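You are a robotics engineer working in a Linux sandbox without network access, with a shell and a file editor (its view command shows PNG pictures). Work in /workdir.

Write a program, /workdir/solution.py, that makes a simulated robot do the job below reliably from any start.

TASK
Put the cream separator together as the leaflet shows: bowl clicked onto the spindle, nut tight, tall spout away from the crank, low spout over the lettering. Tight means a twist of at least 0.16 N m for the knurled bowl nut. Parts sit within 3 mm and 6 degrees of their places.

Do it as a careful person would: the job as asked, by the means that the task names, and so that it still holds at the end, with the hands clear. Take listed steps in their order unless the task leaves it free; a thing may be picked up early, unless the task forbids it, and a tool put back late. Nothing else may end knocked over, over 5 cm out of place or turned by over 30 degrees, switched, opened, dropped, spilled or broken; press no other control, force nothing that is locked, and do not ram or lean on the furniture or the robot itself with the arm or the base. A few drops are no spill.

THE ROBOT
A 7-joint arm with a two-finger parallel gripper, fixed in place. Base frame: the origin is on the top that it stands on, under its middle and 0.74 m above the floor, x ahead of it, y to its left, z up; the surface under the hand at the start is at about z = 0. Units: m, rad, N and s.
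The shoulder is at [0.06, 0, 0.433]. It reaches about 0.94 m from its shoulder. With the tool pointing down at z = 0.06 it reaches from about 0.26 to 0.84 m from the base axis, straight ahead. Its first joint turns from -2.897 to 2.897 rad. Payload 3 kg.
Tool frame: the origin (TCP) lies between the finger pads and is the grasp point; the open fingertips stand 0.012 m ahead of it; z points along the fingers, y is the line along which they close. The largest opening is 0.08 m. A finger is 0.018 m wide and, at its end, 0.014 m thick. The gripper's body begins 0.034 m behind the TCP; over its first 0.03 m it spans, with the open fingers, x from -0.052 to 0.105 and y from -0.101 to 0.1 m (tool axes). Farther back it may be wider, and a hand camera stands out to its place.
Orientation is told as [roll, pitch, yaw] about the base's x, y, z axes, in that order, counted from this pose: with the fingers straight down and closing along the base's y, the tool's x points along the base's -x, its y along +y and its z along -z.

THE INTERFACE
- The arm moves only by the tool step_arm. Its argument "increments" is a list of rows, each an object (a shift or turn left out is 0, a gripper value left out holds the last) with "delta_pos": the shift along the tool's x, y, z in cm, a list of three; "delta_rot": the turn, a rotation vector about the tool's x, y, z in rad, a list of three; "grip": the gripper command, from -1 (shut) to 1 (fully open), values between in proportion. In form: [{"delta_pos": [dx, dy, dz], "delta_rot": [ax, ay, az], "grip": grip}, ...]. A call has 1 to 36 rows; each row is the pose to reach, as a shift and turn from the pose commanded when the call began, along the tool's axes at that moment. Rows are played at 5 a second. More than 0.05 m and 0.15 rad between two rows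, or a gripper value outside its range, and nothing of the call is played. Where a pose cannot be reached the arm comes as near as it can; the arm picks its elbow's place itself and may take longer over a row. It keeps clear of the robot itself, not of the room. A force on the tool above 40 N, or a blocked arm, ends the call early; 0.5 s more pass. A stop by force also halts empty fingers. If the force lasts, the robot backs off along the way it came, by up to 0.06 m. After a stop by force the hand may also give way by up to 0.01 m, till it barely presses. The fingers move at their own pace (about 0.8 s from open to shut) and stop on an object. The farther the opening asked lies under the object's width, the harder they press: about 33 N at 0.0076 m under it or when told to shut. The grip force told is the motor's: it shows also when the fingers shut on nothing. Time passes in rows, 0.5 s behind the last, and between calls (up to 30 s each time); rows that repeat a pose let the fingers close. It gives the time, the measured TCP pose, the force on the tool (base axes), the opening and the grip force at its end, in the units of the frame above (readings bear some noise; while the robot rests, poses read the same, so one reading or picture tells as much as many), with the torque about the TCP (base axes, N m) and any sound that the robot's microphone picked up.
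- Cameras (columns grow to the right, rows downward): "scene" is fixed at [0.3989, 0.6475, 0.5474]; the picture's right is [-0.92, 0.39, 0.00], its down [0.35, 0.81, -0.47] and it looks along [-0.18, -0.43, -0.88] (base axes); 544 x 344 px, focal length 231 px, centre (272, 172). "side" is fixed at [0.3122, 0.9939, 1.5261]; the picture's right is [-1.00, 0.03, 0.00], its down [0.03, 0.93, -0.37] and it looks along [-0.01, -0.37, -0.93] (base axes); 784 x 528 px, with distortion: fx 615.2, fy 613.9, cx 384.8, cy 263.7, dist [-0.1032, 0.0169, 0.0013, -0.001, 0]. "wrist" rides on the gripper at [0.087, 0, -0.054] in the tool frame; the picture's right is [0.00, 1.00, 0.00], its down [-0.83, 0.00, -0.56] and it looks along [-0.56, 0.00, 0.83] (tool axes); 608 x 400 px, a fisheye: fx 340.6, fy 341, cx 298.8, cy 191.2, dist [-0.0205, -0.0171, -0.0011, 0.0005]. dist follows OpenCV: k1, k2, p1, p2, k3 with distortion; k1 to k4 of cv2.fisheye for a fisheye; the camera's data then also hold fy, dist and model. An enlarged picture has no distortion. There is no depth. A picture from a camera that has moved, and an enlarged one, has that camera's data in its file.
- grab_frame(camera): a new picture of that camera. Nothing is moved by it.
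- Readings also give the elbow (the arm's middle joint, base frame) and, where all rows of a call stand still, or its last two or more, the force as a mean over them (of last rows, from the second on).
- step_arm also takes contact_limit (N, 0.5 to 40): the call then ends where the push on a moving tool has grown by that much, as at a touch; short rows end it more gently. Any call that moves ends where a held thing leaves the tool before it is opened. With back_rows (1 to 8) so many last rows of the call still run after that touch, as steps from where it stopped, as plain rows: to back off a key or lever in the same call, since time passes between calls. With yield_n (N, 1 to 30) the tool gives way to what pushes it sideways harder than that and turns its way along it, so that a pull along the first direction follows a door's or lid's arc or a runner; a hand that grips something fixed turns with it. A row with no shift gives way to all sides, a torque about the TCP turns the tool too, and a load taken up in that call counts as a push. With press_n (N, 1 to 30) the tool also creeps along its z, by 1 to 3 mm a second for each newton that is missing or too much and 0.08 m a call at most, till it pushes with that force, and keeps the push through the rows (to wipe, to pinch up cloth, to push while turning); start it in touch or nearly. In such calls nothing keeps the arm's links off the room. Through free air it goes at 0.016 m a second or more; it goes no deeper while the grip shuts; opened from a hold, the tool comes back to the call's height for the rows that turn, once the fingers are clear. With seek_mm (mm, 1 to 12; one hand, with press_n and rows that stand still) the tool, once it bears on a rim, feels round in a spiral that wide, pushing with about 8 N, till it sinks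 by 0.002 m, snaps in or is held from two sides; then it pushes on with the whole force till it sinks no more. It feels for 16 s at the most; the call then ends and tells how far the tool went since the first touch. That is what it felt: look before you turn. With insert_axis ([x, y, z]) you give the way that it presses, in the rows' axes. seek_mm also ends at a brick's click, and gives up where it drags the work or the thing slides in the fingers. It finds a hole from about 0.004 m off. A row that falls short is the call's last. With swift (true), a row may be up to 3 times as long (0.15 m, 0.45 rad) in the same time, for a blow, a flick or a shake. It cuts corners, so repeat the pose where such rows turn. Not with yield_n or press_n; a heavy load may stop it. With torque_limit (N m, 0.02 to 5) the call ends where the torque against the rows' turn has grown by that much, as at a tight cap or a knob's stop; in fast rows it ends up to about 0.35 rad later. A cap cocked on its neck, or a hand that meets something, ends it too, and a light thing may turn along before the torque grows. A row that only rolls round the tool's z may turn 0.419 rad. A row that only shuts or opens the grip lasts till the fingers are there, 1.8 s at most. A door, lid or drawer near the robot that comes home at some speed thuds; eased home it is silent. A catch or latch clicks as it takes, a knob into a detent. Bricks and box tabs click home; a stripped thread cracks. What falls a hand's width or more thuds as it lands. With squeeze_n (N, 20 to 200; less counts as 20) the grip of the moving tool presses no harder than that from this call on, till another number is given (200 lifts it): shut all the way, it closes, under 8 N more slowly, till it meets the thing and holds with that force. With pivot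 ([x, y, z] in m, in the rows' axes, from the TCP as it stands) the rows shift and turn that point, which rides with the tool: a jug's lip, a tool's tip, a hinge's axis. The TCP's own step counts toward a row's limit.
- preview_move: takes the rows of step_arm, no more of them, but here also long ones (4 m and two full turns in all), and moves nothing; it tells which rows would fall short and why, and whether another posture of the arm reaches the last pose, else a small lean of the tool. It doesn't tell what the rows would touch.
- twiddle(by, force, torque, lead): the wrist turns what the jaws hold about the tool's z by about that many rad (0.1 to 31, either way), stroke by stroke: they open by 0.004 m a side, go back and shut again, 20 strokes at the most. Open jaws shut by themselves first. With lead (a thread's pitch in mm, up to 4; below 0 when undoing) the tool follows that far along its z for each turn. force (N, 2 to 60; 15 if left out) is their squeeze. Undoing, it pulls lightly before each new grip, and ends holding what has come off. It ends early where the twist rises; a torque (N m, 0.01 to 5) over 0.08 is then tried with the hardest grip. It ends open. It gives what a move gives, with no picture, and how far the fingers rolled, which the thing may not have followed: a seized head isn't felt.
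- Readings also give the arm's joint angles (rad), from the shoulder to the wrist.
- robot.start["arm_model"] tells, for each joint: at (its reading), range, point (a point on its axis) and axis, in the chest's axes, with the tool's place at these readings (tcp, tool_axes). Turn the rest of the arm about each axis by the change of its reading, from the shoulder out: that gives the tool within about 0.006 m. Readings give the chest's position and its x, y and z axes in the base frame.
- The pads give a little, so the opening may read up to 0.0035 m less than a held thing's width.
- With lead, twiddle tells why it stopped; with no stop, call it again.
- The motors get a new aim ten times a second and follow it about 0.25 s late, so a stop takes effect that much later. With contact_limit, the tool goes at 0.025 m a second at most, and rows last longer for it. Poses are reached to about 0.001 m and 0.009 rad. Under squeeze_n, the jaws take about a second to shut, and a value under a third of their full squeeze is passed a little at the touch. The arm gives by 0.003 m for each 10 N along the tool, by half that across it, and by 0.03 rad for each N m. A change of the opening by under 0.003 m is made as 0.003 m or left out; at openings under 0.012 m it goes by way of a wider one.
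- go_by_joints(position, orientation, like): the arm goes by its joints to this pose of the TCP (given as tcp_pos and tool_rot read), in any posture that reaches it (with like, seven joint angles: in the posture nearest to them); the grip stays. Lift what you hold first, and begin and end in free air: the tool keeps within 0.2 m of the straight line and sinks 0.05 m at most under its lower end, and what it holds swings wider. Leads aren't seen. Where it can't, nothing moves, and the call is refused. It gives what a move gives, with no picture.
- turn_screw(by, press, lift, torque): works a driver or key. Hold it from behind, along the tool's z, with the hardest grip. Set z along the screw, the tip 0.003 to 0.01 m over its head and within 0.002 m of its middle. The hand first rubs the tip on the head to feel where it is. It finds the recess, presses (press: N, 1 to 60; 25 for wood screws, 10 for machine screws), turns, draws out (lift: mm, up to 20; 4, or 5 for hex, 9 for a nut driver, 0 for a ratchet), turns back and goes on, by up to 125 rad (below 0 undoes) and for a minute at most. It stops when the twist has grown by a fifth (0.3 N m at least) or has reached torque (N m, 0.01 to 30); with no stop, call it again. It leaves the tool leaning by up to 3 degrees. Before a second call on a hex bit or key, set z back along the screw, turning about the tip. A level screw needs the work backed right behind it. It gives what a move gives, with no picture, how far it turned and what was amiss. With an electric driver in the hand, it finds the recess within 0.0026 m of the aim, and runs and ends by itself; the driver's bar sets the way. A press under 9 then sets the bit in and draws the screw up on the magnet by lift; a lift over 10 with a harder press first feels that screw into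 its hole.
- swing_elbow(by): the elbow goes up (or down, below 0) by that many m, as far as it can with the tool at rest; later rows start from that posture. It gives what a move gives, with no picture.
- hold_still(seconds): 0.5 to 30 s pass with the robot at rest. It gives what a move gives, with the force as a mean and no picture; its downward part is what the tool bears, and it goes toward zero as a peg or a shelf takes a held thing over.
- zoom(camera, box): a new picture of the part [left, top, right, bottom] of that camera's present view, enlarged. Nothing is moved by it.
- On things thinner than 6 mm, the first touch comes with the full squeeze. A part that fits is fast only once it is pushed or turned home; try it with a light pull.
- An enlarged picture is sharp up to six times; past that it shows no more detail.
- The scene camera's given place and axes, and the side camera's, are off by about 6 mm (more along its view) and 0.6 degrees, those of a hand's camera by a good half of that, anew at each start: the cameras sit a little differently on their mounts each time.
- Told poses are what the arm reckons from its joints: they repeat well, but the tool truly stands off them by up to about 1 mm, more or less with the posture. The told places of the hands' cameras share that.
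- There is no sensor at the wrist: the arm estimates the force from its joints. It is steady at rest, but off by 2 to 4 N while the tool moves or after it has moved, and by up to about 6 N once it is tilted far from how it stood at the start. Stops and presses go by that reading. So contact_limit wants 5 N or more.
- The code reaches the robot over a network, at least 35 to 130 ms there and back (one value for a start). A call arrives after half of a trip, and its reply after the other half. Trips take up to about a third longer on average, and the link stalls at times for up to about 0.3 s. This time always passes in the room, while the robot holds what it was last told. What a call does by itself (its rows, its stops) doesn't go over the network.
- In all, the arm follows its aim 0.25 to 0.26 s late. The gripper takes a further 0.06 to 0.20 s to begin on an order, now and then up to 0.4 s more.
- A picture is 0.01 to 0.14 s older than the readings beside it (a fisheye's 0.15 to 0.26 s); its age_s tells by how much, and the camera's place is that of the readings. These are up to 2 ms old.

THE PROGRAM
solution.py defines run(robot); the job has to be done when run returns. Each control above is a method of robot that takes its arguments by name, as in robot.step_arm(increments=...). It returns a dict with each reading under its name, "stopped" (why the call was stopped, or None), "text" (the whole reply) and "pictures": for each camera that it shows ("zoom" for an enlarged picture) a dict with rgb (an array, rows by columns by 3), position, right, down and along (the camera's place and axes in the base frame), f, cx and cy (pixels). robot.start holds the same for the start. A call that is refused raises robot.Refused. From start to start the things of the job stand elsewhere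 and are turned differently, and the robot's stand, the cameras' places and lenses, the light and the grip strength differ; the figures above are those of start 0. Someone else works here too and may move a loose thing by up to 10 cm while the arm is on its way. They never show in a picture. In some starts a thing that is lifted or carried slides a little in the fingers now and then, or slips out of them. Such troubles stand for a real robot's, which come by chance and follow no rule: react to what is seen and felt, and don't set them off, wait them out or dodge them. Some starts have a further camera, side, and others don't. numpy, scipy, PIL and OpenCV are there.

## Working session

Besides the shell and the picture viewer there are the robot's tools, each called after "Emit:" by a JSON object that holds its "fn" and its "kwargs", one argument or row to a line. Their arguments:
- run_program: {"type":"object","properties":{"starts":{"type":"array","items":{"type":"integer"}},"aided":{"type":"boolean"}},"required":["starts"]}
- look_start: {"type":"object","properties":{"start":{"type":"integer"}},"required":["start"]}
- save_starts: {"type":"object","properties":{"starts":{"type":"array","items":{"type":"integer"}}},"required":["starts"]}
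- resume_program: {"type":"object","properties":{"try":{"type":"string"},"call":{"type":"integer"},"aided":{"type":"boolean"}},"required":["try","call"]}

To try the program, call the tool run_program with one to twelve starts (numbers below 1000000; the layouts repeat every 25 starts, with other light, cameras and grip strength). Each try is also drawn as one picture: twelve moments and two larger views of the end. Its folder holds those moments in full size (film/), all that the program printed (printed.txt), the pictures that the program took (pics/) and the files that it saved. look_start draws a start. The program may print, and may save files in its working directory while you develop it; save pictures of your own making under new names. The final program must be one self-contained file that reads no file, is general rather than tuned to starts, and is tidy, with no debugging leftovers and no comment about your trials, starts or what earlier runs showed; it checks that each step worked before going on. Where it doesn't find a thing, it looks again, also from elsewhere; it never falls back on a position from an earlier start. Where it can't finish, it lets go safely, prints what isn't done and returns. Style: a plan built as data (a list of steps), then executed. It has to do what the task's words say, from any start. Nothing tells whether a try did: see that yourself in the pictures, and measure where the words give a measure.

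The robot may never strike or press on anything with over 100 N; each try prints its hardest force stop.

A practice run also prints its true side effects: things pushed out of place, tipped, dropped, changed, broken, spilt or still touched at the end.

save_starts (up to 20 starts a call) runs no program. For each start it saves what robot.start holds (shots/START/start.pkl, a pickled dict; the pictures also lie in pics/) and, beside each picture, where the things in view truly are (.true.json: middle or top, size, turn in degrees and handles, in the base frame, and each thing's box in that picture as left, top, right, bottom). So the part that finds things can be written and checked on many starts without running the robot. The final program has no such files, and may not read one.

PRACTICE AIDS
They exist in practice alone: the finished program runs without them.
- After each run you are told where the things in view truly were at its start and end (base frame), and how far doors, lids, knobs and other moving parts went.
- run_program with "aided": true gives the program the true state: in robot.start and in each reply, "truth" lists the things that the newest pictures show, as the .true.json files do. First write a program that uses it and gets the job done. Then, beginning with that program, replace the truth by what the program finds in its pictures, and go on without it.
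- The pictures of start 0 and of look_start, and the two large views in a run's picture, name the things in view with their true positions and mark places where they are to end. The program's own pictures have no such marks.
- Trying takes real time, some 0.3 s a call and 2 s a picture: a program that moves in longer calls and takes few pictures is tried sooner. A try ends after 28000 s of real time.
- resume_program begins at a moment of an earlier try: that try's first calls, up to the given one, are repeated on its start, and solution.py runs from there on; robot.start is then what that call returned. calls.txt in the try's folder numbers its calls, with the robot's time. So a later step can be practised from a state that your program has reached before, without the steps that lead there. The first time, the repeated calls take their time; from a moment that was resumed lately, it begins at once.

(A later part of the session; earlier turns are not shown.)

```bash
cd /workdir && cat src/a_geom.py src/b_shapes.py src/c_cam.py
```

```text
import itertools
import math
import re
from dataclasses import dataclass, replace
from functools import cached_property, lru_cache

import cv2
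import numpy as np
from scipy.optimize import least_squares
from scipy.spatial.transform import Rotation

MM = 1e-3
UP = np.array([0.0, 0.0, 1.0])
TOOL_DOWN = np.diag([-1.0, 1.0, -1.0])


class Trouble(Exception):
    """A step did not work out; the text says what was seen or felt."""


# ---------------------------------------------------------------- geometry

def norm(v):
    return np.sqrt(np.einsum("...i,...i", v, v))


def unit(v):
    v = np.asarray(v, float)
    return v / (norm(v)[..., None] + 1e-12)


def turn(vector):
    return cv2.Rodrigues(np.asarray(vector, float))[0]


def turn_of(matrix):
    return Rotation.from_matrix(matrix).as_rotvec()


def heading(angle):
    return np.array([math.cos(angle), math.sin(angle), 0.0])


def bearing(v):
    return math.atan2(v[1], v[0])


def wrap(angle):
    return (angle + math.pi) % math.tau - math.pi


def angle_between(a, b):
    return math.acos(np.clip(unit(a) @ unit(b), -1, 1))


def swing(a, b):
    """The shortest turn that takes direction a to direction b."""
    axis = np.cross(a, b)
    return turn(unit(axis if norm(axis) > 1e-9 else [1, 0, 0]) * angle_between(a, b))


def thinned(items, most):
    return items if len(items) <= most else items[np.linspace(0, len(items) - 1, most).astype(int)]


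def circle(count):
    return np.arange(count) * math.tau / count


class Pose:
    """A rigid placement: called on points it maps them, and `@` chains two."""

    def __init__(self, p=(0, 0, 0), R=np.eye(3)):
        self.p, self.R = np.array(p, float), np.array(R, float)

    def __call__(self, points):
        return np.asarray(points, float) @ self.R.T + self.p

    def __matmul__(self, other):
        return Pose(self(other.p), self.R @ other.R)

    @property
    def inverse(self):
        return Pose(-self.R.T @ self.p, self.R.T)

    @property
    def axis(self):
        return self.R[:, 2]

    @property
    def yaw(self):
        return bearing(self.R[:, 0])

    @property
    def tilt(self):
        return angle_between(self.axis, UP)

    def shifted(self, by):
        return Pose(self.p + by, self.R)

    def turned(self, vector, about):
        R = turn(vector)
        return Pose(about + R @ (self.p - about), R @ self.R)


def upright(p, yaw=0.0):
    return Pose(p, turn(UP * yaw))


def apart(a, b):
    """How far two poses differ, a turn counted as the way it takes a point 0.1 m off."""
    return norm(a.p - b.p) + 0.1 * norm(turn_of(a.R @ b.R.T))


# ---------------------------------------------------------------- solids

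class Lathe:
    """A turned solid, from a closed (radius, height) profile in mm that runs
    outward along the underside and back along the top. A third entry marks a
    corner that is too faint to look for."""

    def __init__(self, profile, pose=Pose()):
        self.faint = [len(corner) > 2 or corner[0] == 0 for corner in profile]
        self.corners = np.array([corner[:2] for corner in profile]) * MM
        self.sides = [(a, b) for a, b in zip(self.corners, np.roll(self.corners, -1, 0)) if a[0] + b[0] > 0]
        self.pose = pose

    @staticmethod
    def ring(radius, height, count):
        angles = (np.arange(count) + 0.5) * math.tau / count
        spokes = np.c_[np.cos(angles), np.sin(angles), np.zeros(count)]
        return radius * spokes + height * UP, np.cross(UP, spokes)

    def edges(self, eye):
        """Points and tangents on the creases, and on the outline as seen from eye."""
        eye = self.pose.inverse(eye)
        lines = [self.ring(r, z, int(330 * math.sqrt(r))) for (r, z), faint in zip(self.corners, self.faint) if not faint]
        for a, b in self.sides:
            dr, dz = b - a
            graze = (dz * a[0] + dr * (eye[2] - a[1])) / (dz * norm(eye[:2]) + 1e-9) if dz > 2 * MM else 1
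            if abs(graze) < 0.97:
                count = max(2, int(norm(b - a) / (3 * MM)))
                along = a + np.outer((np.arange(count) + 0.5) / count, b - a)
                for side in (-1, 1):
                    plane = np.array([heading(bearing(eye) + side * math.acos(graze)), UP])
                    lines.append((along @ plane, np.tile(unit(b - a) @ plane, (count, 1))))
        if not lines:
            return np.zeros((0, 3)), np.zeros((0, 3))
        points, tangents = map(np.concatenate, zip(*lines))
        return self.pose(points), tangents @ self.pose.R.T

    def surface(self, spacing):
        rings = [self.ring(r, z, 1 + int(math.tau * r / spacing))[0]
                 for a, b in self.sides for r, z in np.linspace(a, b, 1 + int(norm(b - a) / spacing), endpoint=False)]
        return self.pose(np.concatenate(rings))

    def hides(self, points, eye):
        back = self.pose.inverse
        p = back(points)
        d = unit(back(eye) - p)
        (r0, z0), (r1, z1) = (np.array(ends).T[:, :, None] for ends in zip(*self.sides))
        flat = abs(z1 - z0) < 1e-5
        t = (z0 - p[:, 2]) / (d[:, 2] + 1e-12)
        r = np.hypot(p[:, 0] + t * d[:, 0], p[:, 1] + t * d[:, 1])
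        hit = flat & (t > MM / 2) & ((r - r0) * (r - r1) < 0)
        slope = (r1 - r0) / np.where(flat, 1, z1 - z0)
        wall = r0 + slope * (p[:, 2] - z0)
        a = (d[:, :2] ** 2).sum(1) - (slope * d[:, 2]) ** 2 + 1e-12
        b = (p[:, :2] * d[:, :2]).sum(1) - wall * slope * d[:, 2]
        root = b * b - a * ((p[:, :2] ** 2).sum(1) - wall ** 2)
        for side in (-1, 1):
            t = (side * np.sqrt(np.maximum(root, 0)) - b) / a
            z = p[:, 2] + t * d[:, 2]
            hit |= ~flat & (root > 1e-12) & (t > MM / 2) & ((z - z0) * (z - z1) < 0)
        return hit.any(0)

    def distance(self, points):
        """How far the points are from the solid; below zero inside it."""
        p = self.pose.inverse(points)
        q = np.stack([norm(p[..., :2]), p[..., 2]], -1)
        gap, inside = np.inf, False
        for a, b in self.sides:
            along = np.clip((q - a) @ (b - a) / ((b - a) @ (b - a)), 0, 1)
            gap = np.minimum(gap, norm(q - a - along[..., None] * (b - a)))
            if a[1] != b[1]:
                wall = a[0] + (q[..., 1] - a[1]) * (b[0] - a[0]) / (b[1] - a[1])
                inside ^= ((a[1] > q[..., 1]) != (b[1] > q[..., 1])) & (q[..., 0] < wall)
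        return np.where(inside, -gap, gap)


class Block:
    """A box, from its x, y and z ranges in mm."""

    def __init__(self, x, y, z, pose=Pose()):
        low, high = np.sort([x, y, z], axis=1).T * MM
        self.half = (high - low) / 2
        self.pose = pose @ Pose((low + high) / 2)

    def lattice(self, spacing):
        axes = [np.linspace(-h, h, 2 + int(2 * h / spacing)) for h in self.half]
        points = np.stack(np.meshgrid(*axes), -1).reshape(-1, 3)
        return points, abs(points) > self.half - 1e-9

    def edges(self, eye):
        points, outer = self.lattice(max(3 * MM, self.half.max() / 20))
        on_edge = outer.sum(1) == 2
        return self.pose(points[on_edge]), ~outer[on_edge] @ self.pose.R.T

    def surface(self, spacing):
        points, outer = self.lattice(spacing)
        return self.pose(points[outer.any(1)])

    def hides(self, points, eye):
        back = self.pose.inverse
        p = back(points)
        d = unit(back(eye) - p) + 1e-12
        core = np.maximum(self.half - 0.1 * MM, 0)
        t = np.sort([(-core - p) / d, (core - p) / d], axis=0)
        return t[1].min(1) > np.maximum(t[0].max(1), 0)

    def distance(self, points):
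        q = abs(self.pose.inverse(points)) - self.half
        return norm(np.maximum(q, 0)) + np.minimum(np.maximum(np.maximum(q[..., 0], q[..., 1]), q[..., 2]), 0)


class Drilled(Block):
    """A box with a hole down its middle."""

    def distance(self, points):
        return np.maximum(super().distance(points), 6 * MM - norm(self.pose.inverse(points)[..., :2]))


class Shape:
    """A rigid thing made of solids, with its origin under the middle of its foot. `colours`
    maps heights (mm) to the colour below them; `rests` are the tilts (degrees) it can lie at."""

    def __init__(self, *solids, colours=None, rests=(0,)):
        self.solids, self.colours, self.rests = solids, colours or {}, np.radians(rests)
        self.round = len(solids) == 1 and isinstance(solids[0], Lathe)

    @cached_property
    def cloud(self):
        points = np.concatenate([solid.surface(5 * MM if self.radius < 0.12 else 9 * MM) for solid in self.solids])
        return points[self.distance(points) < MM / 2]

    @cached_property
    def sketch(self):
        """Fewer points than the cloud, but with all corners."""
        return np.concatenate([solid.surface(12 * MM) for solid in self.solids])

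    @cached_property
    def bounds(self):
        return self.sketch.min(0), self.sketch.max(0)

    @cached_property
    def middle(self):
        return UP * sum(self.bounds) / 2

    @cached_property
    def radius(self):
        return norm(self.sketch - self.middle).max()

    def hides(self, points, eye):
        return np.any([solid.hides(points, eye) for solid in self.solids], axis=0)

    def distance(self, points):
        return np.min([solid.distance(points) for solid in self.solids], axis=0)

    def edges(self, eye, most):
        points, tangents = map(np.concatenate, zip(*(solid.edges(eye) for solid in self.solids)))
        points, tangents = thinned(points, most), thinned(tangents, most)
        seen = ~self.hides(points, eye)
        return points[seen], tangents[seen]

    def patches(self, eye):
        """For each colour, points of the surface that face the eye."""
        points = thinned(self.cloud, 300)
        points = points[(self.distance(points + 2 * MM * unit(eye - points)) > MM) & ~self.hides(points, eye)]
        zone = np.searchsorted(list(self.colours), points[:, 2] / MM)
        return [(points[zone == k], colour) for k, colour in enumerate(self.colours.values())]


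@dataclass(eq=False)
class Thing:
    """A shape at a place; score is the share of its edges that the pictures showed."""
    shape: Shape
    pose: Pose
    score: float = 0.0

    @cached_property
    def middle(self):
        return self.pose(self.shape.middle)

    @cached_property
    def cloud(self):
        return self.pose(self.shape.cloud)

    @property
    def sketch(self):
        return self.pose(self.shape.sketch)

    def distance(self, points):
        return self.shape.distance(self.pose.inverse(points))

    def hides(self, points, eye):
        back = self.pose.inverse
        return self.shape.hides(back(points), back(eye))

    def at(self, pose):
        return Thing(self.shape, pose, self.score)

    def shifted(self, by):
        return self.at(self.pose.shifted(by))


def along_x(x, z, droop=0.0):
    """Lays a solid's axis along x, from the point (x, 0, z) in mm."""
    return Pose(np.array([x, 0, z]) * MM, turn([0, math.pi / 2 + droop, 0]))


def rod(radius, length, pose):
    return Lathe([(0, 0), (radius, 0, FAINT), (radius, length), (0, length)], pose)


def cone(radius, shoulder, height, colour):
    return Shape(Lathe([(radius - 2, 0, FAINT), (radius, 0), (radius, 1.8), (13, shoulder), (13, height),
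                        (8.3, height), (8.3, shoulder - 1, FAINT)]), colours={26: colour}, rests=(0, 125, 180))


FAINT = "faint"

# Colours as (log red/green, log blue/green).
STEEL, BRASS, COPPER, RED = (0.0, -0.04), (0.22, -0.8), (0.55, -0.5), (0.8, 0.0)
CREAM, YELLOW, BROWN, WOOD = (0.05, -0.12), (0.14, -0.57), (0.16, -0.1), (0.3, -0.4)

BOWL = Shape(Lathe([(0, 24), (5.3, 24, FAINT), (5.3, 1, FAINT), (6.4, 0), (38, 0), (38, 14), (34.4, 14), (34.4, 6, FAINT),
                    (7.9, 6), (7.9, 109.6, FAINT), (5.8, 113.4), (5.8, 123, FAINT), (5, 126), (0, 126)]),
             colours={127: STEEL}, rests=(0, 106))
DISTRIBUTOR = cone(27, 13.7, 24, COPPER)
DISC = cone(29, 16.3, 24, STEEL)
TOP_DISC = cone(29, 16.3, 25, BRASS)
HOOD = Shape(Lathe([(31, 0), (34, 0), (34, 78.5), (16, 97.6), (16, 107.8), (8.2, 107.8), (8.2, 95, FAINT), (31, 77, FAINT)]),
             colours={108: STEEL}, rests=(0, 90))
NUT = Shape(Lathe([(6, 0), (15.8, 0), (15.8, 15), (6, 15)]), colours={16: BRASS}, rests=(0, 90))
TALL_SPOUT = Shape(Lathe([(41, 0), (45, 0), (45, 5, FAINT), (49.9, 5), (49.9, 87), (45.9, 87), (45.9, 70, FAINT), (32.9, 70),
                          (32.9, 67), (41, 67, FAINT)]), rod(7, 59, along_x(49, 76, 0.14)), colours={88: STEEL})
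LOW_SPOUT = Shape(Lathe([(20.9, 0, FAINT), (45, 0), (45, 5, FAINT), (49.9, 5), (49.9, 41), (45.9, 41), (45.9, 10, FAINT), (20.9, 10)]),
                  rod(7, 59, along_x(49, 19.4, 0.14)), colours={42: YELLOW})
CHAMBER = Shape(Lathe([(4, 0, FAINT), (45, 0), (45, 7, FAINT), (49.9, 7), (49.9, 10), (29, 10, FAINT), (29, 39.2), (25.5, 39.2),
                       (25.5, 10, FAINT), (4, 10)]), colours={40: STEEL})
FLOAT = Shape(Lathe([(0, 0), (16, 0, FAINT), (22, 3), (22, 8), (6, 11), (6, 25), (0, 25)]), colours={26: COPPER}, rests=(0, 133))
TANK = Shape(Lathe([(4.9, 0, FAINT), (24.5, 0, FAINT), (24.5, 9, FAINT), (33, 9, FAINT), (60, 27.8), (64.5, 64.2), (65, 68),
                    (62, 68), (57.3, 30, FAINT), (33, 12, FAINT), (11, 12, FAINT), (11, 26), (4.9, 26)]), colours={69: CREAM})
STOPPER = Shape(Lathe([(0, 0), (4.5, 0), (4.9, 60.5, FAINT), (7.5, 60.5), (11, 64.3, FAINT), (11, 76.3, FAINT),
                       (7, 80), (0, 80)]), colours={60: BRASS, 81: BROWN}, rests=(86, 0))
HOUSING = Shape(Lathe([(0, 12), (47, 12, FAINT), (35, 26, FAINT), (35, 72, FAINT), (51, 86.5), (51, 125), (46, 125), (46, 92, FAINT),
                       (13, 92, FAINT), (13, 96.3), (5, 96.3, FAINT), (5, 118.5, FAINT), (3.3, 120), (0, 120)]),
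                Block((-70, 70), (-65, 65), (0, 11)),
                Lathe([(0, 0), (27, 0, FAINT), (27, 34), (18, 42, FAINT), (0, 42)], along_x(30, 62)),
                Block((73, 80), (-7, 7), (20, 68)),
                rod(9, 48, along_x(80, 25)), colours={126: RED})
MAT = Shape(Block((-440, 440), (-200, 130), (-10, 0)))
LEANING = Pose(R=turn([math.radians(57.7), 0, 0]))
LEAFLET = Shape(Block((-210, 210), (0, 297), (-5, 0), LEANING),
                *(Block((x, x), (7, 266), (0.5, 0.5), LEANING) for x in (-202.5, -122, -40.5, 40.5, 122, 202.5)),
                *(Block((-202, 202), (y, y), (0.5, 0.5), LEANING) for y in (6.7, 93, 180, 266)))
HOLDER = Shape(Drilled((-20, 20), (-20, 20), (0, 20)), Lathe([(5.2, 1, FAINT), (6, 1, FAINT), (6, 20, FAINT), (5.2, 20)]),
               colours={21: WOOD})

# The robot: its stand; the forearm, from the wrist along z; the room that the wrist may take up
# in any posture, in tool axes; and the faces of the open pads that the hand's camera sees.
PEDESTAL = Shape(Block((-200, 150), (-220, 220), (55, 105)), rod(100, 300, Pose([0.05, 0, 0.1])))
FOREARM = Shape(rod(52, 194, Pose([0, -0.062, 0], turn([-math.pi / 2, 0, 0]))), Block((-52, 52), (55, 132), (0, 190)),
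                rod(62, 280, Pose(UP * 0.12)))
WRIST = Shape(rod(192, 115, Pose(UP * -0.265)))
PADS = Shape(*(Block((8.75, 8.75), (s * 40, s * 49.7), (-5.4, 9.8)) for s in (-1, 1)),
             *(Block((-8.75, 8.75), (s * 40, s * 48.5), (-5.4, -5.4)) for s in (-1, 1)))


@lru_cache(maxsize=64)
def hand(gap):
    """The gripper in tool axes: two pads, two shanks, body, cameras and wrist."""
    g = gap / MM / 2
    return Shape(*(Block((-9, 9), (s * g, s * (g + 14.5)), (-6, 12)) for s in (-1, 1)),
                 *(Block((-10.5, 10.5), (s * (g + 8), s * (g + 21)), (-15, -6)) for s in (-1, 1)),
                 *(Block((-10.5, 10.5), (s * (g + 11), s * (g + 26)), (-34, -15)) for s in (-1, 1)),
                 Block((-22, 22), (-101, 101), (-60, -34)), Block((-29, 29), (-101, 101), (-110, -60)),
                 Block((-52, -29), (-17, 17), (-82, -44)),
                 Block((-14, 14), (-14, 14), (-14, 14), Pose([0.094, 0, -0.065], turn([0, -0.6, 0]))),
                 Block((29, 85), (-6, 6), (-96, -68)), Block((-44, 44), (-88, 103), (-148, -110)),
                 Block((-45, 45), (-45, 45), (-295, -148)))


# ---------------------------------------------------------------- pictures

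class Lens:
    """Pinhole or fisheye projection from camera axes to pixels."""

    def __init__(self, picture):
        self.focal = np.array([picture["f"], picture.get("fy", picture["f"])])
        self.centre = np.array([picture["cx"], picture["cy"]])
        self.size = np.array(picture["rgb"].shape[1::-1])
        self.fisheye = picture["dist"] if picture.get("model") == "fisheye" else None

    def pixels(self, q):
        if self.fisheye is None:
            return q[..., :2] / np.maximum(q[..., 2:], 1e-4) * self.focal + self.centre
        t = np.minimum(np.arctan2(norm(q[..., :2]), q[..., 2]), 1.4)[..., None]
        bent = t * (1 + sum(k * t ** (2 * i + 2) for i, k in enumerate(self.fisheye)))
        return unit(q[..., :2]) * bent * self.focal + self.centre


def told_camera(picture):
    u, _, vt = np.linalg.svd(np.array([picture[k] for k in ("right", "down", "along")]).T)
    return Pose(picture["position"], u @ vt)


class View:
    """A picture of the hand's camera, with its edges sorted by direction."""
    DIRECTIONS = 12

    def __init__(self, picture, correction, gripper):
        self.lens, self.told, self.gripper = Lens(picture), told_camera(picture), gripper
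        self.camera = self.told @ correction
        rgb = picture["rgb"].astype(np.float32)
        log = cv2.GaussianBlur(np.log(rgb + 20), (0, 0), 1.0)
        self.tint = log[..., [0, 2]] - log[..., [1]]
        root = np.sqrt(rgb + 15) / 5.5
        grey = root.mean(2, keepdims=True)
        smooth = cv2.GaussianBlur(grey, (0, 0), 1.0)[..., None] + cv2.GaussianBlur(root - grey, (0, 0), 1.5)
        self.gradient = [cv2.Sobel(smooth, -1, dx, 1 - dx) / 8 for dx in (1, 0)]

    @cached_property
    def edge_distance(self):
        """Per direction, each pixel's distance in quarter pixels to the nearest edge that runs that way."""
        gx, gy = self.gradient
        xx, yy, xy = (gx * gx).mean(2), (gy * gy).mean(2), (gx * gy).mean(2)
        size = np.sqrt(xx + yy)
        xx, yy, xy = (cv2.GaussianBlur(a, (0, 0), 1.0) for a in (xx, yy, xy))
        normal = np.arctan2(2 * xy, xx - yy) / 2
        floor = max(0.005, 2.6 * np.percentile(size, 25))
        dx, dy = (np.int16(np.minimum(size / floor, 300) * 100 * f(normal)) for f in (np.cos, np.sin))
        edges = cv2.Canny(dx, dy, 100, 180, L2gradient=True) > 0
        maps = []
        for k in range(self.DIRECTIONS):
            off = abs(wrap(2 * (normal - k * math.pi / self.DIRECTIONS))) / 2
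            distance = cv2.distanceTransform(np.uint8(~(edges & (off < 0.27))), cv2.DIST_L2, 3)
            maps.append(np.pad(np.uint8(np.minimum(distance, 63) * 4 + 0.5)[1:-1, 1:-1], 1, constant_values=255))
        return np.array(maps)

    def pixels(self, points):
        return self.lens.pixels(self.camera.inverse(points))

    def scale(self, point):
        """Metres to a pixel at that point."""
        return max(self.camera.inverse(point)[2], 0.02) / self.lens.focal[0]

    def within(self, uv, border=3):
        return ((uv > border) & (uv < self.lens.size - border)).all(-1)

    def shows(self, points, others=()):
        seen = self.within(self.pixels(points)) & ~self.gripper.hides(points, self.camera.p)
        middle = points.mean(0) if len(points) else self.camera.p
        spread = norm(points - middle).max(initial=0)
        ray = unit(self.camera.p - middle)
        for other in others:
            if norm(np.cross(other.middle - middle, ray)) < other.shape.radius + spread:
                seen &= ~other.hides(points, self.camera.p)
        return seen

    def outline(self, thing, others=(), most=2000):
        """The thing's edge points that this picture should show, with their tangents."""
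        points, tangents = thing.shape.edges(thing.pose.inverse(self.camera.p), most)
        points, tangents = thing.pose(points), tangents @ thing.pose.R.T
        seen = self.shows(points, others)
        return points[seen], tangents[seen]

    def normals(self, points, tangents):
        run = unit(self.pixels(points + 1e-4 * tangents) - self.pixels(points))
        return np.stack([-run[..., 1], run[..., 0]], -1)

    def lookup(self, image, points, *lead):
        uv = np.clip(self.pixels(points) + 0.5, 0, self.lens.size - 1).astype(int)
        return image[(*lead, uv[..., 1], uv[..., 0])]

    def agreement(self, points, normals, tolerance):
        """From 0 to 1: how near each point is to an edge of the right direction."""
        direction = np.rint(np.arctan2(normals[..., 1], normals[..., 0]) * self.DIRECTIONS / math.pi).astype(int)
        miss = self.lookup(self.edge_distance, points, direction % self.DIRECTIONS) / 4
        width = max(1.3, tolerance / self.scale(points.reshape(-1, 3)[0]))
        return np.exp(-0.5 * (miss / width) ** 2)

    def colour_miss(self, points, colour):
        return norm(np.median(self.lookup(self.tint, points), -2) - colour)

    def nearest_edges(self, uv, normals, reach):
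        """Along each normal: the offset of the best edge within reach (pixels), and its weight."""
        steps = np.arange(-reach, reach + 0.01, 0.5)
        grid = np.float32(uv[:, None] + steps[:, None] * normals[:, None])
        gx, gy = (cv2.remap(g, grid[..., 0], grid[..., 1], cv2.INTER_CUBIC) for g in self.gradient)
        nx, ny = normals.T[:, :, None, None]
        across, along = norm(gx * nx + gy * ny), norm(gy * nx - gx * ny)
        left, mid, right = across[:, :-2], across[:, 1:-1], across[:, 2:]
        clear = np.maximum(mid - 1.5 * along[:, 1:-1], 0) * (mid > left) * (mid >= right)
        weight = clear / (clear + 0.03) * np.exp(-1.4 * (steps[1:-1] / reach) ** 2)
        offset = steps[1:-1] + 0.25 * (left - right) / np.minimum(left - 2 * mid + right, -1e-9)
        best = np.arange(len(uv)), weight.argmax(1)
        return np.clip(offset[best], -reach, reach), weight[best]
```

```bash
cd /workdir && cat src/d_find.py
```

```text
# ---------------------------------------------------------------- finding things

def spread(shift=0.0, lift=0.0, tilt=0.0, yaw=0.0):
    """How far a pose may be off: x, y, z in m, then turns about them in rad."""
    return np.diag([shift, shift, lift, tilt, tilt, yaw])


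def nudged(thing, change):
    return Thing(thing.shape, thing.pose.turned(change[3:], thing.middle).shifted(change[:3]))


def rate(thing, views, others=(), tolerance=0.35 * MM):
    """The share of the thing's visible edges that the pictures show."""
    marks = [np.zeros(12)]
    for view in views:
        points, tangents = view.outline(thing, others)
        if len(points):
            marks.append(view.agreement(points, view.normals(points, tangents), tolerance))
    return np.concatenate(marks).mean()


def anneal(thing, views, doubt, others=(), rounds=5, count=400):
    """A random search for the pose whose edges best meet those of the pictures."""
    random = np.random.default_rng(0)
    lever = np.r_[np.ones(3), np.full(3, thing.shape.radius * 0.6)]
    scatter = doubt
    for _ in range(rounds):
        changes = random.normal(size=(count, 6)) @ scatter
        changes[0] = 0
        turns = Rotation.from_rotvec(changes[:, 3:]).as_matrix()
        tolerance = max(0.4 * MM, 0.35 * (changes.std(0) * lever).max())
        marks = np.zeros(count)
        for view in views:
            points, tangents = view.outline(thing, others, 220)
            if len(points):
                moved = (points - thing.middle) @ turns.transpose(0, 2, 1) + thing.middle + changes[:, None, :3]
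                marks += view.agreement(moved, view.normals(points, tangents), tolerance).sum(1)
        best = changes[np.argsort(-marks)[:count // 25]]
        thing = nudged(thing, best[:4].mean(0))
        values, vectors = np.linalg.eigh(0.75 * np.cov(best.T) + 0.15 * scatter.T @ scatter)
        scatter = (vectors * np.sqrt(np.maximum(values, 0))).T
    return thing


def edge_matches(thing, view, reach, others=()):
    """Edge points of the thing, with the pixel, normal and weight of the edge seen near each."""
    points, tangents = view.outline(thing, others)
    if not len(points):
        return points, np.zeros((0, 2)), np.zeros((0, 2)), np.zeros(0)
    uv, normals = view.pixels(points), view.normals(points, tangents)
    offset, weight = view.nearest_edges(uv, normals, max(2.0, reach / view.scale(thing.middle)))
    return points, uv + normals * offset[:, None], normals, weight


def polish(thing, views, doubt, others=(), reaches=(1.5, 1.0, 0.7, 0.4)):
    """Fits the pose to the edges nearby by robust least squares."""
    for reach in np.array(reaches) * MM:
        rows, misses, weights = [np.zeros((1, 6))], [[0.0]], [[0.0]]
        for view in views:
            points, seen, normals, weight = edge_matches(thing, view, reach, others)
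            scale, uv = view.scale(thing.middle), view.pixels(points)
            slope = np.stack([((view.pixels(points + 1e-5 * e) - uv) * normals).sum(1) for e in np.eye(3)], 1) * scale / 1e-5
            rows.append(np.c_[slope, np.cross(points - thing.middle, slope)] @ doubt.T)
            misses.append(((seen - uv) * normals).sum(1) * scale)
            weights.append(weight ** 2)
        J, miss, weight = map(np.concatenate, (rows, misses, weights))
        change = np.zeros(6)
        for softness in (1 / 2, 1 / 3, 1 / 4, 1 / 4):
            w = weight / (1 + ((miss - J @ change) / (softness * reach)) ** 2) / (0.5 * MM) ** 2
            change = np.linalg.solve(J.T @ (J * w[:, None]) + np.eye(6), J.T @ (w * miss))
        thing = nudged(thing, change @ doubt)
    thing.score = rate(thing, views, others)
    return thing


def fit(thing, views, doubt, others=()):
    """The better of a fit from where the thing is thought to be and a fit after a search."""
    starts = thing, anneal(thing, views, doubt, others)
    return max((polish(start, views, doubt, others) for start in starts), key=lambda t: t.score)


def colour_miss(thing, views, others=()):
    """How far the thing's colours in the pictures are from those of its material."""
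    misses = []
    for view in views:
        zones = [(thing.pose(points), colour) for points, colour in thing.shape.patches(thing.pose.inverse(view.camera.p))]
        zones = [(points[view.shows(points, others)], colour) for points, colour in zones]
        misses += [max(view.colour_miss(*zone) for zone in zones if len(zone[0]) > 3)] if any(
            len(points) > 3 for points, _ in zones) else []
    return np.median(misses) if misses else 0.0


def best_spin(thing, views, others=()):
    """The thing turned about its own axis to where the pictures show its edges most strongly."""
    spun = (Thing(thing.shape, thing.pose @ upright([0, 0, 0], yaw)) for yaw in circle(90))
    best = max(spun, key=lambda t: sum((edge_matches(t, view, 2.5 * MM, others)[3] ** 2 - 0.15).sum() for view in views))
    return fit(best, views, spread(0.002, 0.002, 0.04, 0.05), others)


def like_spun(thing, model):
    """A round thing spun about its own axis to agree with the model."""
    spin = (thing.pose.inverse @ model.pose).yaw if thing.shape.round else 0
    return thing.at(thing.pose @ upright([0, 0, 0], spin))


def resting(shape, tilt, yaw):
    """The shape's pose when it rests on the origin, so tilted and turned."""
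    R = turn(UP * yaw) @ turn([0, tilt, 0])
    return Pose(-R @ shape.middle * [1, 1, 0] - UP * (shape.cloud @ R[2]).min(), R)


def scan(shape, tilt, yaws, view, spots, tolerance):
    """Tries the shape, at one tilt and some yaws, on each spot that it might rest on."""
    found = []
    spots = spots[view.within(view.pixels(spots))]
    tiles = np.floor(spots[:, :2] / 0.16).astype(int) @ [1000, 1]
    rests = [resting(shape, tilt, yaw) for yaw in yaws]
    for tile in np.unique(tiles):
        here = spots[tiles == tile]
        centre = here.mean(0)
        for rest in rests:
            pose = rest.shifted(centre)
            eye = pose.inverse(view.camera.p)
            points, tangents = shape.edges(eye, 240)
            points, normals = pose(points), view.normals(pose(points), tangents @ pose.R.T)
            shifts = here - centre
            for most, keep in ((16, len(here) // 12 + 6), (240, 30)):
                marks = view.agreement(thinned(points, most) + shifts[:, None], thinned(normals, most), tolerance).mean(1)
                order = np.argsort(-marks)[:keep]
                shifts, marks = shifts[order], marks[order]
            for patch, colour in shape.patches(eye) if marks[0] > 0.4 else []:
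                if len(patch) > 3:
                    marks -= np.maximum(view.colour_miss(pose(patch) + shifts[:, None], colour) - 0.15, 0)
            found += [Thing(shape, pose.shifted(shifts[i]), marks[i]) for i in np.argsort(-marks)[:8]]
    return found


def distinct(guesses, most):
    """The best guesses that differ from each other."""
    best = []
    for thing in sorted(guesses, key=lambda t: -t.score)[:80 * most]:
        if len(best) < most and all(norm(thing.middle - b.middle) + thing.shape.radius * norm(thing.pose.axis - b.pose.axis)
                                    > 0.015 for b in best):
            best.append(thing)
    return best
```

```bash
cd /workdir && cat src/e_kin.py src/f_arm.py src/g_scene.py src/h_plan.py
```

```text
# ---------------------------------------------------------------- the arm

class Kinematics:
    """The arm's joints as told at the start, for judging reach and posture."""

    def __init__(self, start):
        model = start["arm_model"]
        chest = Pose(start["chest position"], np.array(start["chest axes"]).T)
        self.zero = np.array(model["at"])
        self.low, self.high = np.array(model["range"]).T
        self.points = chest(model["point"])
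        self.axes = unit(model["axis"]) @ chest.R.T
        self.tool = tool_pose(start)

    def forward(self, joints):
        """The tool's pose, and each joint's point and axis."""
        link, points, axes = Pose(), [], []
        for point, axis, angle in zip(self.points, self.axes, joints - self.zero):
            points.append(link(point))
            axes.append(link.R @ axis)
            link = link @ Pose().turned(axis * angle, point)
        return link @ self.tool, np.array(points), np.array(axes)

    def forearm(self, joints):
        _, points, axes = self.forward(joints)
        return Thing(FOREARM, Pose(points[5], np.array([np.cross(axes[4], axes[5]), axes[5], -axes[4]]).T))

    def azimuth(self, point):
        return bearing(point - self.points[0])

    def solve(self, goal, joints=None, margin=0.05):
        """Joint angles that reach the goal with the elbow up, or None."""
        if joints is None:
            azimuth = self.azimuth(goal.p - 0.15 * goal.axis)
            level = swing(goal.axis, -UP) @ goal.R @ TOOL_DOWN
            middle = (self.low[6] + self.high[6]) / 2
            roll = middle + wrap(azimuth - bearing(level[:, 0]) - middle)
            joints = np.array([azimuth - 0.05, 0.3, 0.05, 2.0, 0.0, 0.9, roll])
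        low, high = self.low + margin, self.high - margin
        low[3], high[3] = 0.65, self.high[3] - 0.008
        for _ in range(40):
            tool, points, axes = self.forward(joints)
            error = np.r_[goal.p - tool.p, 0.3 * turn_of(goal.R @ tool.R.T)]
            if norm(error) < 4e-4:
                return joints
            freedom = np.array([1, 1, 0.25, 1, 1, 1, 1.0])
            for _ in range(2):
                J = np.c_[np.cross(axes, tool.p - points), 0.3 * axes].T * freedom
                step = freedom * (J.T @ np.linalg.solve(J @ J.T + 2e-5 * np.eye(6), error))
                freedom[(joints >= high) & (step > 0) | (joints <= low) & (step < 0)] = 0
            joints = np.clip(joints + step / max(1, abs(step).max() / 0.4), low, high)
        return None


def tool_pose(reading):
    return Pose(reading["tcp_pos"], Rotation.from_euler("xyz", reading["tool_rot"]).as_matrix() @ TOOL_DOWN)


SHORT = "it fell short"


class Arm:
    """The robot's controls, in terms of poses in the base frame."""

    def __init__(self, robot):
        self.robot, self.reading = robot, robot.start
        self.kinematics = Kinematics(robot.start)
        picture = robot.start["pictures"]["wrist"]
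        self.lens = Lens(picture)
        self.mount = self.pose.inverse @ told_camera(picture)
        self.correction = Pose()             # from the camera's told place to its true one
        self.aim = self.pose                 # the pose last commanded, from which rows count
        self.closed_on = 0.0
        self.heard_click = False

    @property
    def pose(self):
        return tool_pose(self.reading)

    @property
    def gap(self):
        return self.reading["finger_gap"]

    @property
    def joints(self):
        return np.array(self.reading["joint angles"])

    def do(self, control, aim=None, **arguments):
        """Calls a control that is to end at the aim; gives the reason if it was stopped."""
        self.reading = getattr(self.robot, control)(**arguments)
        self.heard_click |= bool(re.search("^heard.*(snap|click)", self.reading["text"], re.MULTILINE))
        if aim is None or self.reading["stopped"] or apart(aim, self.pose) > 0.004:
            self.aim = self.pose
        else:
            self.aim = aim.shifted((self.pose.p - aim.p) / 2)
        return self.reading["stopped"]

    def glide(self, *goals, pace=0.04, **options):
        """Moves the tool along straight lines through the goals, by at most `pace` a row."""
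        path, last = [], self.aim
        for goal in goals:
            shift, vector = goal.p - last.p, turn_of(goal.R @ last.R.T)
            count = 1 + int(max(norm(shift) / pace, norm(vector) / 0.14))
            path += [last.turned(vector * k / count, last.p).shifted(shift * k / count) for k in range(1, count + 1)]
            last = goal
        while path:
            steps = [self.aim.inverse @ pose for pose in path[:18]]
            rows = [{"delta_pos": (100 * step.p).tolist(), "delta_rot": turn_of(step.R).tolist()} for step in steps]
            aim, path = path[len(rows) - 1], path[len(rows):]
            if self.do("step_arm", aim, increments=rows, **options) or apart(aim, self.pose) > 0.008:
                return self.reading["stopped"] or SHORT
        return None

    def travel(self, goal):
        """Goes through free air to the goal, in an elbow-up posture."""
        joints = self.kinematics.solve(goal)
        if joints is None:
            raise Trouble("a pose is out of the arm's reach")
        orientation = Rotation.from_matrix(goal.R @ TOOL_DOWN).as_euler("xyz")
        try:
            self.do("go_by_joints", goal, position=goal.p.tolist(), orientation=orientation.tolist(), like=joints.tolist())
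        except self.robot.Refused:
            self.glide(goal)

    def set_gap(self, gap):
        return self.do("step_arm", self.aim, increments=[{"grip": float(np.clip(gap / 0.04 - 1, -1, 1))}])

    def close(self):
        self.set_gap(0)
        self.closed_on = self.gap

    def aimed(self, point, distance, yaw, tilt=0.0, off=0.5):
        """The tool pose whose camera has the point at that distance, `off` rad from the fingers' direction."""
        R = turn(UP * yaw) @ turn([0, tilt, 0]) @ TOOL_DOWN
        return Pose(point - R @ (distance * np.array([-math.sin(off), 0, math.cos(off)]) + self.mount.p), R)

    def look(self, points=None, border=0.0):
        """A view from the hand: all of it, or enlarged round the points."""
        if points is None:
            picture = self.robot.grab_frame(camera="wrist")["pictures"]["wrist"]
        else:
            q = (self.pose @ self.mount @ self.correction).inverse(np.reshape(points, (-1, 3)))
            uv = self.lens.pixels(q)
            half = max(50, np.ptp(uv, axis=0).max() / 2 + border / norm(q).mean() * self.lens.focal[0])
            middle = np.clip((uv.min(0) + uv.max(0)) / 2, 50, self.lens.size - 50)
            box = np.clip([middle - half, middle + half], 0, self.lens.size).astype(int)
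            picture = self.robot.zoom(camera="wrist", box=box.ravel().tolist())["pictures"]["zoom"]
        return View(picture, self.correction, Thing(Shape(*hand(self.gap).solids[:6]), self.pose))


# ---------------------------------------------------------------- the scene

def grid(centre, half_x, half_y, step):
    xs, ys = (np.arange(-half, half + step / 2, step) for half in (half_x, half_y))
    return centre(np.stack(np.meshgrid(xs, ys, [0.0]), -1).reshape(-1, 3))


def housing_in(view):
    """The best fit of the housing among the red places of the view."""
    spots = grid(Pose(UP * 0.01), 0.8, 0.8, 0.006)
    cups = spots + 0.1 * UP
    red = view.within(view.pixels(cups)) & (norm(view.lookup(view.tint, cups) - RED) < 0.4)
    guesses = distinct(scan(HOUSING, 0, circle(24), view, spots[red], 0.004), 4)
    return max((fit(guess, [view], spread(0.004, 0.006, 0.015, 0.1)) for guess in guesses), key=lambda t: t.score, default=None)


def calibrate(housing, views, pad_views):
    """The camera's offset on its mount, and the housing's pose, on which all views agree."""
    doubt = np.r_[[0.004] * 3, [0.007] * 3, 0.02, 0.02, 0.001, 0.1]

    def matched(thing, view, off, error):
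        alone = fit(thing, [view], off)
        points, uv, normals, weight = edge_matches(alone, view, 0.5 * MM)
        return view, thing, alone.pose.inverse(points), uv, normals * weight[:, None] * view.scale(thing.middle) / error

    def unpack(x):
        x = x * doubt
        return Pose(x[:3], turn(x[3:6])), upright([*(housing.pose.p[:2] + x[6:8]), 0.01 + x[8]], housing.pose.yaw + x[9])

    def misses(x):
        correction, pose = unpack(x)
        rows = [x]
        for view, thing, points, uv, normals in matches:
            points = (pose if thing is housing else thing.pose)(points)
            rows.append(((view.lens.pixels((view.told @ correction).inverse(points)) - uv) * normals).sum(1))
        return np.concatenate(rows)

    matches = [matched(housing, view, spread(0.006, 0.005, 0.015, 0.03), 2 * MM) for view in views]
    rough = least_squares(misses, np.zeros(10)).x
    for view in pad_views:
        view.camera, view.gripper = view.told @ unpack(rough)[0], Thing(PADS, view.gripper.pose)
        matches.append(matched(view.gripper, view, spread(0.001, 0.001, 0.003, 0.003), 0.6 * MM))
    correction, pose = unpack(least_squares(misses, rough).x)
    return correction, Thing(HOUSING, pose)


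def overlap(a, b):
    """Whether two things would take up the same room."""
    return norm(a.middle - b.middle) < a.shape.radius + b.shape.radius and (
        min(a.distance(b.cloud).min(), b.distance(a.cloud).min()) < -6 * MM or norm(a.middle - b.middle) < 0.015)


def borrowed(thing, view, known):
    """The share of the thing's edges that the view shows in front of known things, whose own they may be."""
    points = view.outline(thing, most=100)[0]
    behind = 2 * points - view.camera.p
    hidden = [other.hides(behind, view.camera.p) for other in known if other.shape is not HOLDER]
    return np.any(hidden, 0).mean() if len(points) else 1.0


class Scene:
    """What is known of the things on the table."""

    def __init__(self, housing):
        self.mat = Thing(MAT, housing.pose)
        self.pedestal = Thing(PEDESTAL, Pose())
        self.fixtures = [self.pedestal]
        self.stack = [housing]
        self.loose = []
        self.mirages = []                    # finds that a closer look did not bear out

    def things(self, *without):
        return [thing for thing in self.fixtures + self.stack + self.loose if thing not in without]

    def spots(self, centre, half_x, half_y, step=0.003):
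        """Places round the centre where something could rest, on the mat or the table."""
        spots = grid(Pose([*centre[:2], self.mat.pose.p[2]], self.mat.pose.R), half_x, half_y, step)
        spots[self.mat.distance(spots) > MM, 2] -= 0.01
        return spots

    def grounded(self, thing, view):
        """The thing stood straight if nothing could tilt it, and slid along the line of sight till it rests."""
        ray = thing.middle - view.camera.p
        over_mat = self.mat.distance(thing.sketch * [1, 1, 0] + 0.005 * UP) < 0
        if thing.pose.tilt < 0.2 and over_mat.all() == over_mat.any():
            thing = thing.at(thing.pose.turned(turn_of(swing(thing.pose.axis, UP)), thing.middle))
        for _ in range(2):
            thing = thing.shifted(-ray / ray[2] * np.clip(self.height(thing.cloud), -0.01, 0.01))
        return thing

    def search(self, shape, count, views, spots):
        """Up to `count` things of this shape on the spots, apart from those known."""
        known, fits, found = self.stack + self.loose, [], []
        for thing in known:
            if thing.shape is not HOLDER:
                spots = spots[norm((spots - thing.middle)[:, :2]) > 0.02]
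        for tilt in shape.rests:
            yaws = circle(30) if tilt % math.pi else circle(24)[:6] if shape is HOLDER else [0]
            seen_in = {guess: view for view in views for guess in scan(shape, tilt, yaws, view, spots, 2 * MM)}
            for guess in distinct(seen_in, count + 3):
                view = [seen_in[guess]]
                thing = fit(guess, view, spread(0.003, 0.003, 0.12, 0.2), known)
                if not shape.round and thing.score > 0.4:
                    thing = best_spin(thing, view, known)
                thing.score -= (max(0, colour_miss(thing, view, known) - 0.2) + (0.15 if thing.pose.tilt > 2 else 0)
                                + 0.6 * max(0, borrowed(thing, *view, known) - 0.3))
                if any(other.shape is shape and norm(other.middle - thing.middle) < 0.02 for other in self.mirages):
                    thing.score -= 0.15
                fits.append(self.grounded(thing, *view))
            found = []
            for thing in sorted(fits, key=lambda t: -t.score):
                if len(found) < count and thing.score > 0.4 and not any(overlap(thing, other) for other in known + found):
                    found.append(thing)
            if len(found) == count and found[-1].score > 0.6:
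                break
        return found

    def take_stock(self, wanted, views, spots):
        """Forgets the loose things that are gone from their places, looks for those that are missing, and gives these."""
        for thing in list(self.loose):
            near = [view for view in views if view.shows(thinned(thing.cloud, 60), self.things(thing)).mean() > 0.8]
            if near and max(fit(thing, [view], spread(0.003, 0.002, 0.04, 0.04)).score for view in near) < 0.36:
                self.loose.remove(thing)
        old = len(self.loose)
        for shape in (TANK, CHAMBER, LOW_SPOUT, TALL_SPOUT, DISC, TOP_DISC, DISTRIBUTOR, FLOAT, HOLDER, HOOD, BOWL, NUT, STOPPER):
            count = wanted.count(shape) - len(self.loose_like(shape))
            if count > 0:
                self.loose += self.search(shape, count, views, spots)
        return self.loose[old:]

    def update(self, old, new):
        self.loose[self.loose.index(old)] = new
        return new

    def loose_like(self, shape):
        return [thing for thing in self.loose if thing.shape is shape]

    def height(self, points):
        """How far the lowest of the points is above the mat or the table."""
        return min(self.mat.distance(points).min(), points[:, 2].min() - self.mat.pose.p[2] + 0.01)


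def boxed(points, low, high):
    for k in (2, 0, 1):
        points = points[(points[:, k] > low[k]) & (points[:, k] < high[k])]
    return points


def room(thing, others, rises=(0,), ample=0.025):
    """The least distance between the thing, raised by each of the rises, and the others."""
    corners = thing.pose(list(itertools.product(*np.transpose(thing.shape.bounds))))
    low, high = corners.min(0) - ample, corners.max(0) + ample + UP * max(rises)
    clouds = [other.cloud for other in others if (other.middle + other.shape.radius > low).all()
              and (other.middle - other.shape.radius < high).all()]
    points = boxed(np.concatenate(clouds + [np.zeros((0, 3))]), low, high)
    points = thing.pose.inverse(np.concatenate([points[points[:, 2] > low[2] + rise] - UP * rise for rise in rises]))
    low, high = thing.shape.bounds
    return thing.shape.distance(boxed(points, low - ample, high + ample)).min(initial=ample)


# ---------------------------------------------------------------- the plan

@dataclass(frozen=True)
class Grip:
    """Where the pads bear on a part, in mm: at one of the `heights` on its axis, or on a wall `out` from it."""
    heights: tuple
    width: float
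    depths: tuple            # how far ahead of the TCP that place may lie
    lean: float = 15.0       # the most that the fingers may lean from the part's axis, in degrees
    out: float = 0.0
    flare: float = 0.0       # how far that wall leans outward, in degrees
    play: float = 8.0        # room left for each pad on the way in
    slack: float = 3.0       # and on the way out


@dataclass(frozen=True)
class Step:
    """One picture of the leaflet: a part, what it is centred on, and its foot's height (mm) above the mat."""
    name: str
    shape: Shape
    onto: Shape
    seat: float
    entry: float             # its foot's height where it first meets the others
    slide: float = 0.0       # how far above its seat it may be let go
    yaw: float = None        # degrees from the crank, for a spout
    finish: str = None       # what fastens it
    travel: float = 0.0      # and how much farther down that takes it


PLAN = [
    Step("bowl bottom", BOWL, HOUSING, 96.5, 125, finish="click", travel=1.5),
    Step("distributor", DISTRIBUTOR, BOWL, 102.3, 222.5, slide=75),
    *(Step(f"disc {k + 1}", DISC, BOWL, 112 + 10 * k, 222.5, slide=70) for k in range(6)),
    Step("top disc", TOP_DISC, BOWL, 172, 222.5, slide=30),
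    Step("hood", HOOD, BOWL, 102.3, 222.5, slide=10),
    Step("nut", NUT, BOWL, 210.2, 223.5, finish="tighten", travel=13.3),
    Step("tall spout", TALL_SPOUT, HOUSING, 118.3, 226, yaw=180),
    Step("low spout", LOW_SPOUT, TALL_SPOUT, 198.2, 226, yaw=-90),
    Step("float chamber", CHAMBER, LOW_SPOUT, 232.2, 240),
    Step("float", FLOAT, CHAMBER, 242.2, 272, slide=8),
    Step("tank", TANK, CHAMBER, 262.5, 272),
    Step("stopper", STOPPER, TANK, 273.7, 289, slide=4),
]
TORQUE, PITCH = 0.25, 2      # of the nut, in N m and mm
SPOUTS = TALL_SPOUT, LOW_SPOUT

GRIPS = {
    BOWL: [Grip((100, 60, 80, 40), 15.8, (2,), lean=135, play=10)],
    DISTRIBUTOR: [Grip((19,), 26, (7,))],
    DISC: [Grip((20.5,), 26, (9,))],
    TOP_DISC: [Grip((20.5,), 26, (9,))],
    HOOD: [Grip((104.2,), 32, (8.7,)), Grip((69, 45, 20), 68, (7,), lean=135, play=6)],
    NUT: [Grip((8,), 31, (6, 2, 9), lean=105)],
    TALL_SPOUT: [Grip((80,), 4, (5,), out=47.9)],
    LOW_SPOUT: [Grip((33,), 4, (4,), out=47.9)],
    CHAMBER: [Grip((29,), 58, (3,))],
    FLOAT: [Grip((20,), 12, (7,), slack=1.6)],
    TANK: [Grip((60,), 4, (4,), out=62.5, flare=7.1)],
    STOPPER: [Grip((70,), 22, (2, 5, 8), lean=135, play=6), Grip((48,), 9.6, (8,), lean=135, play=6)],
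}
```

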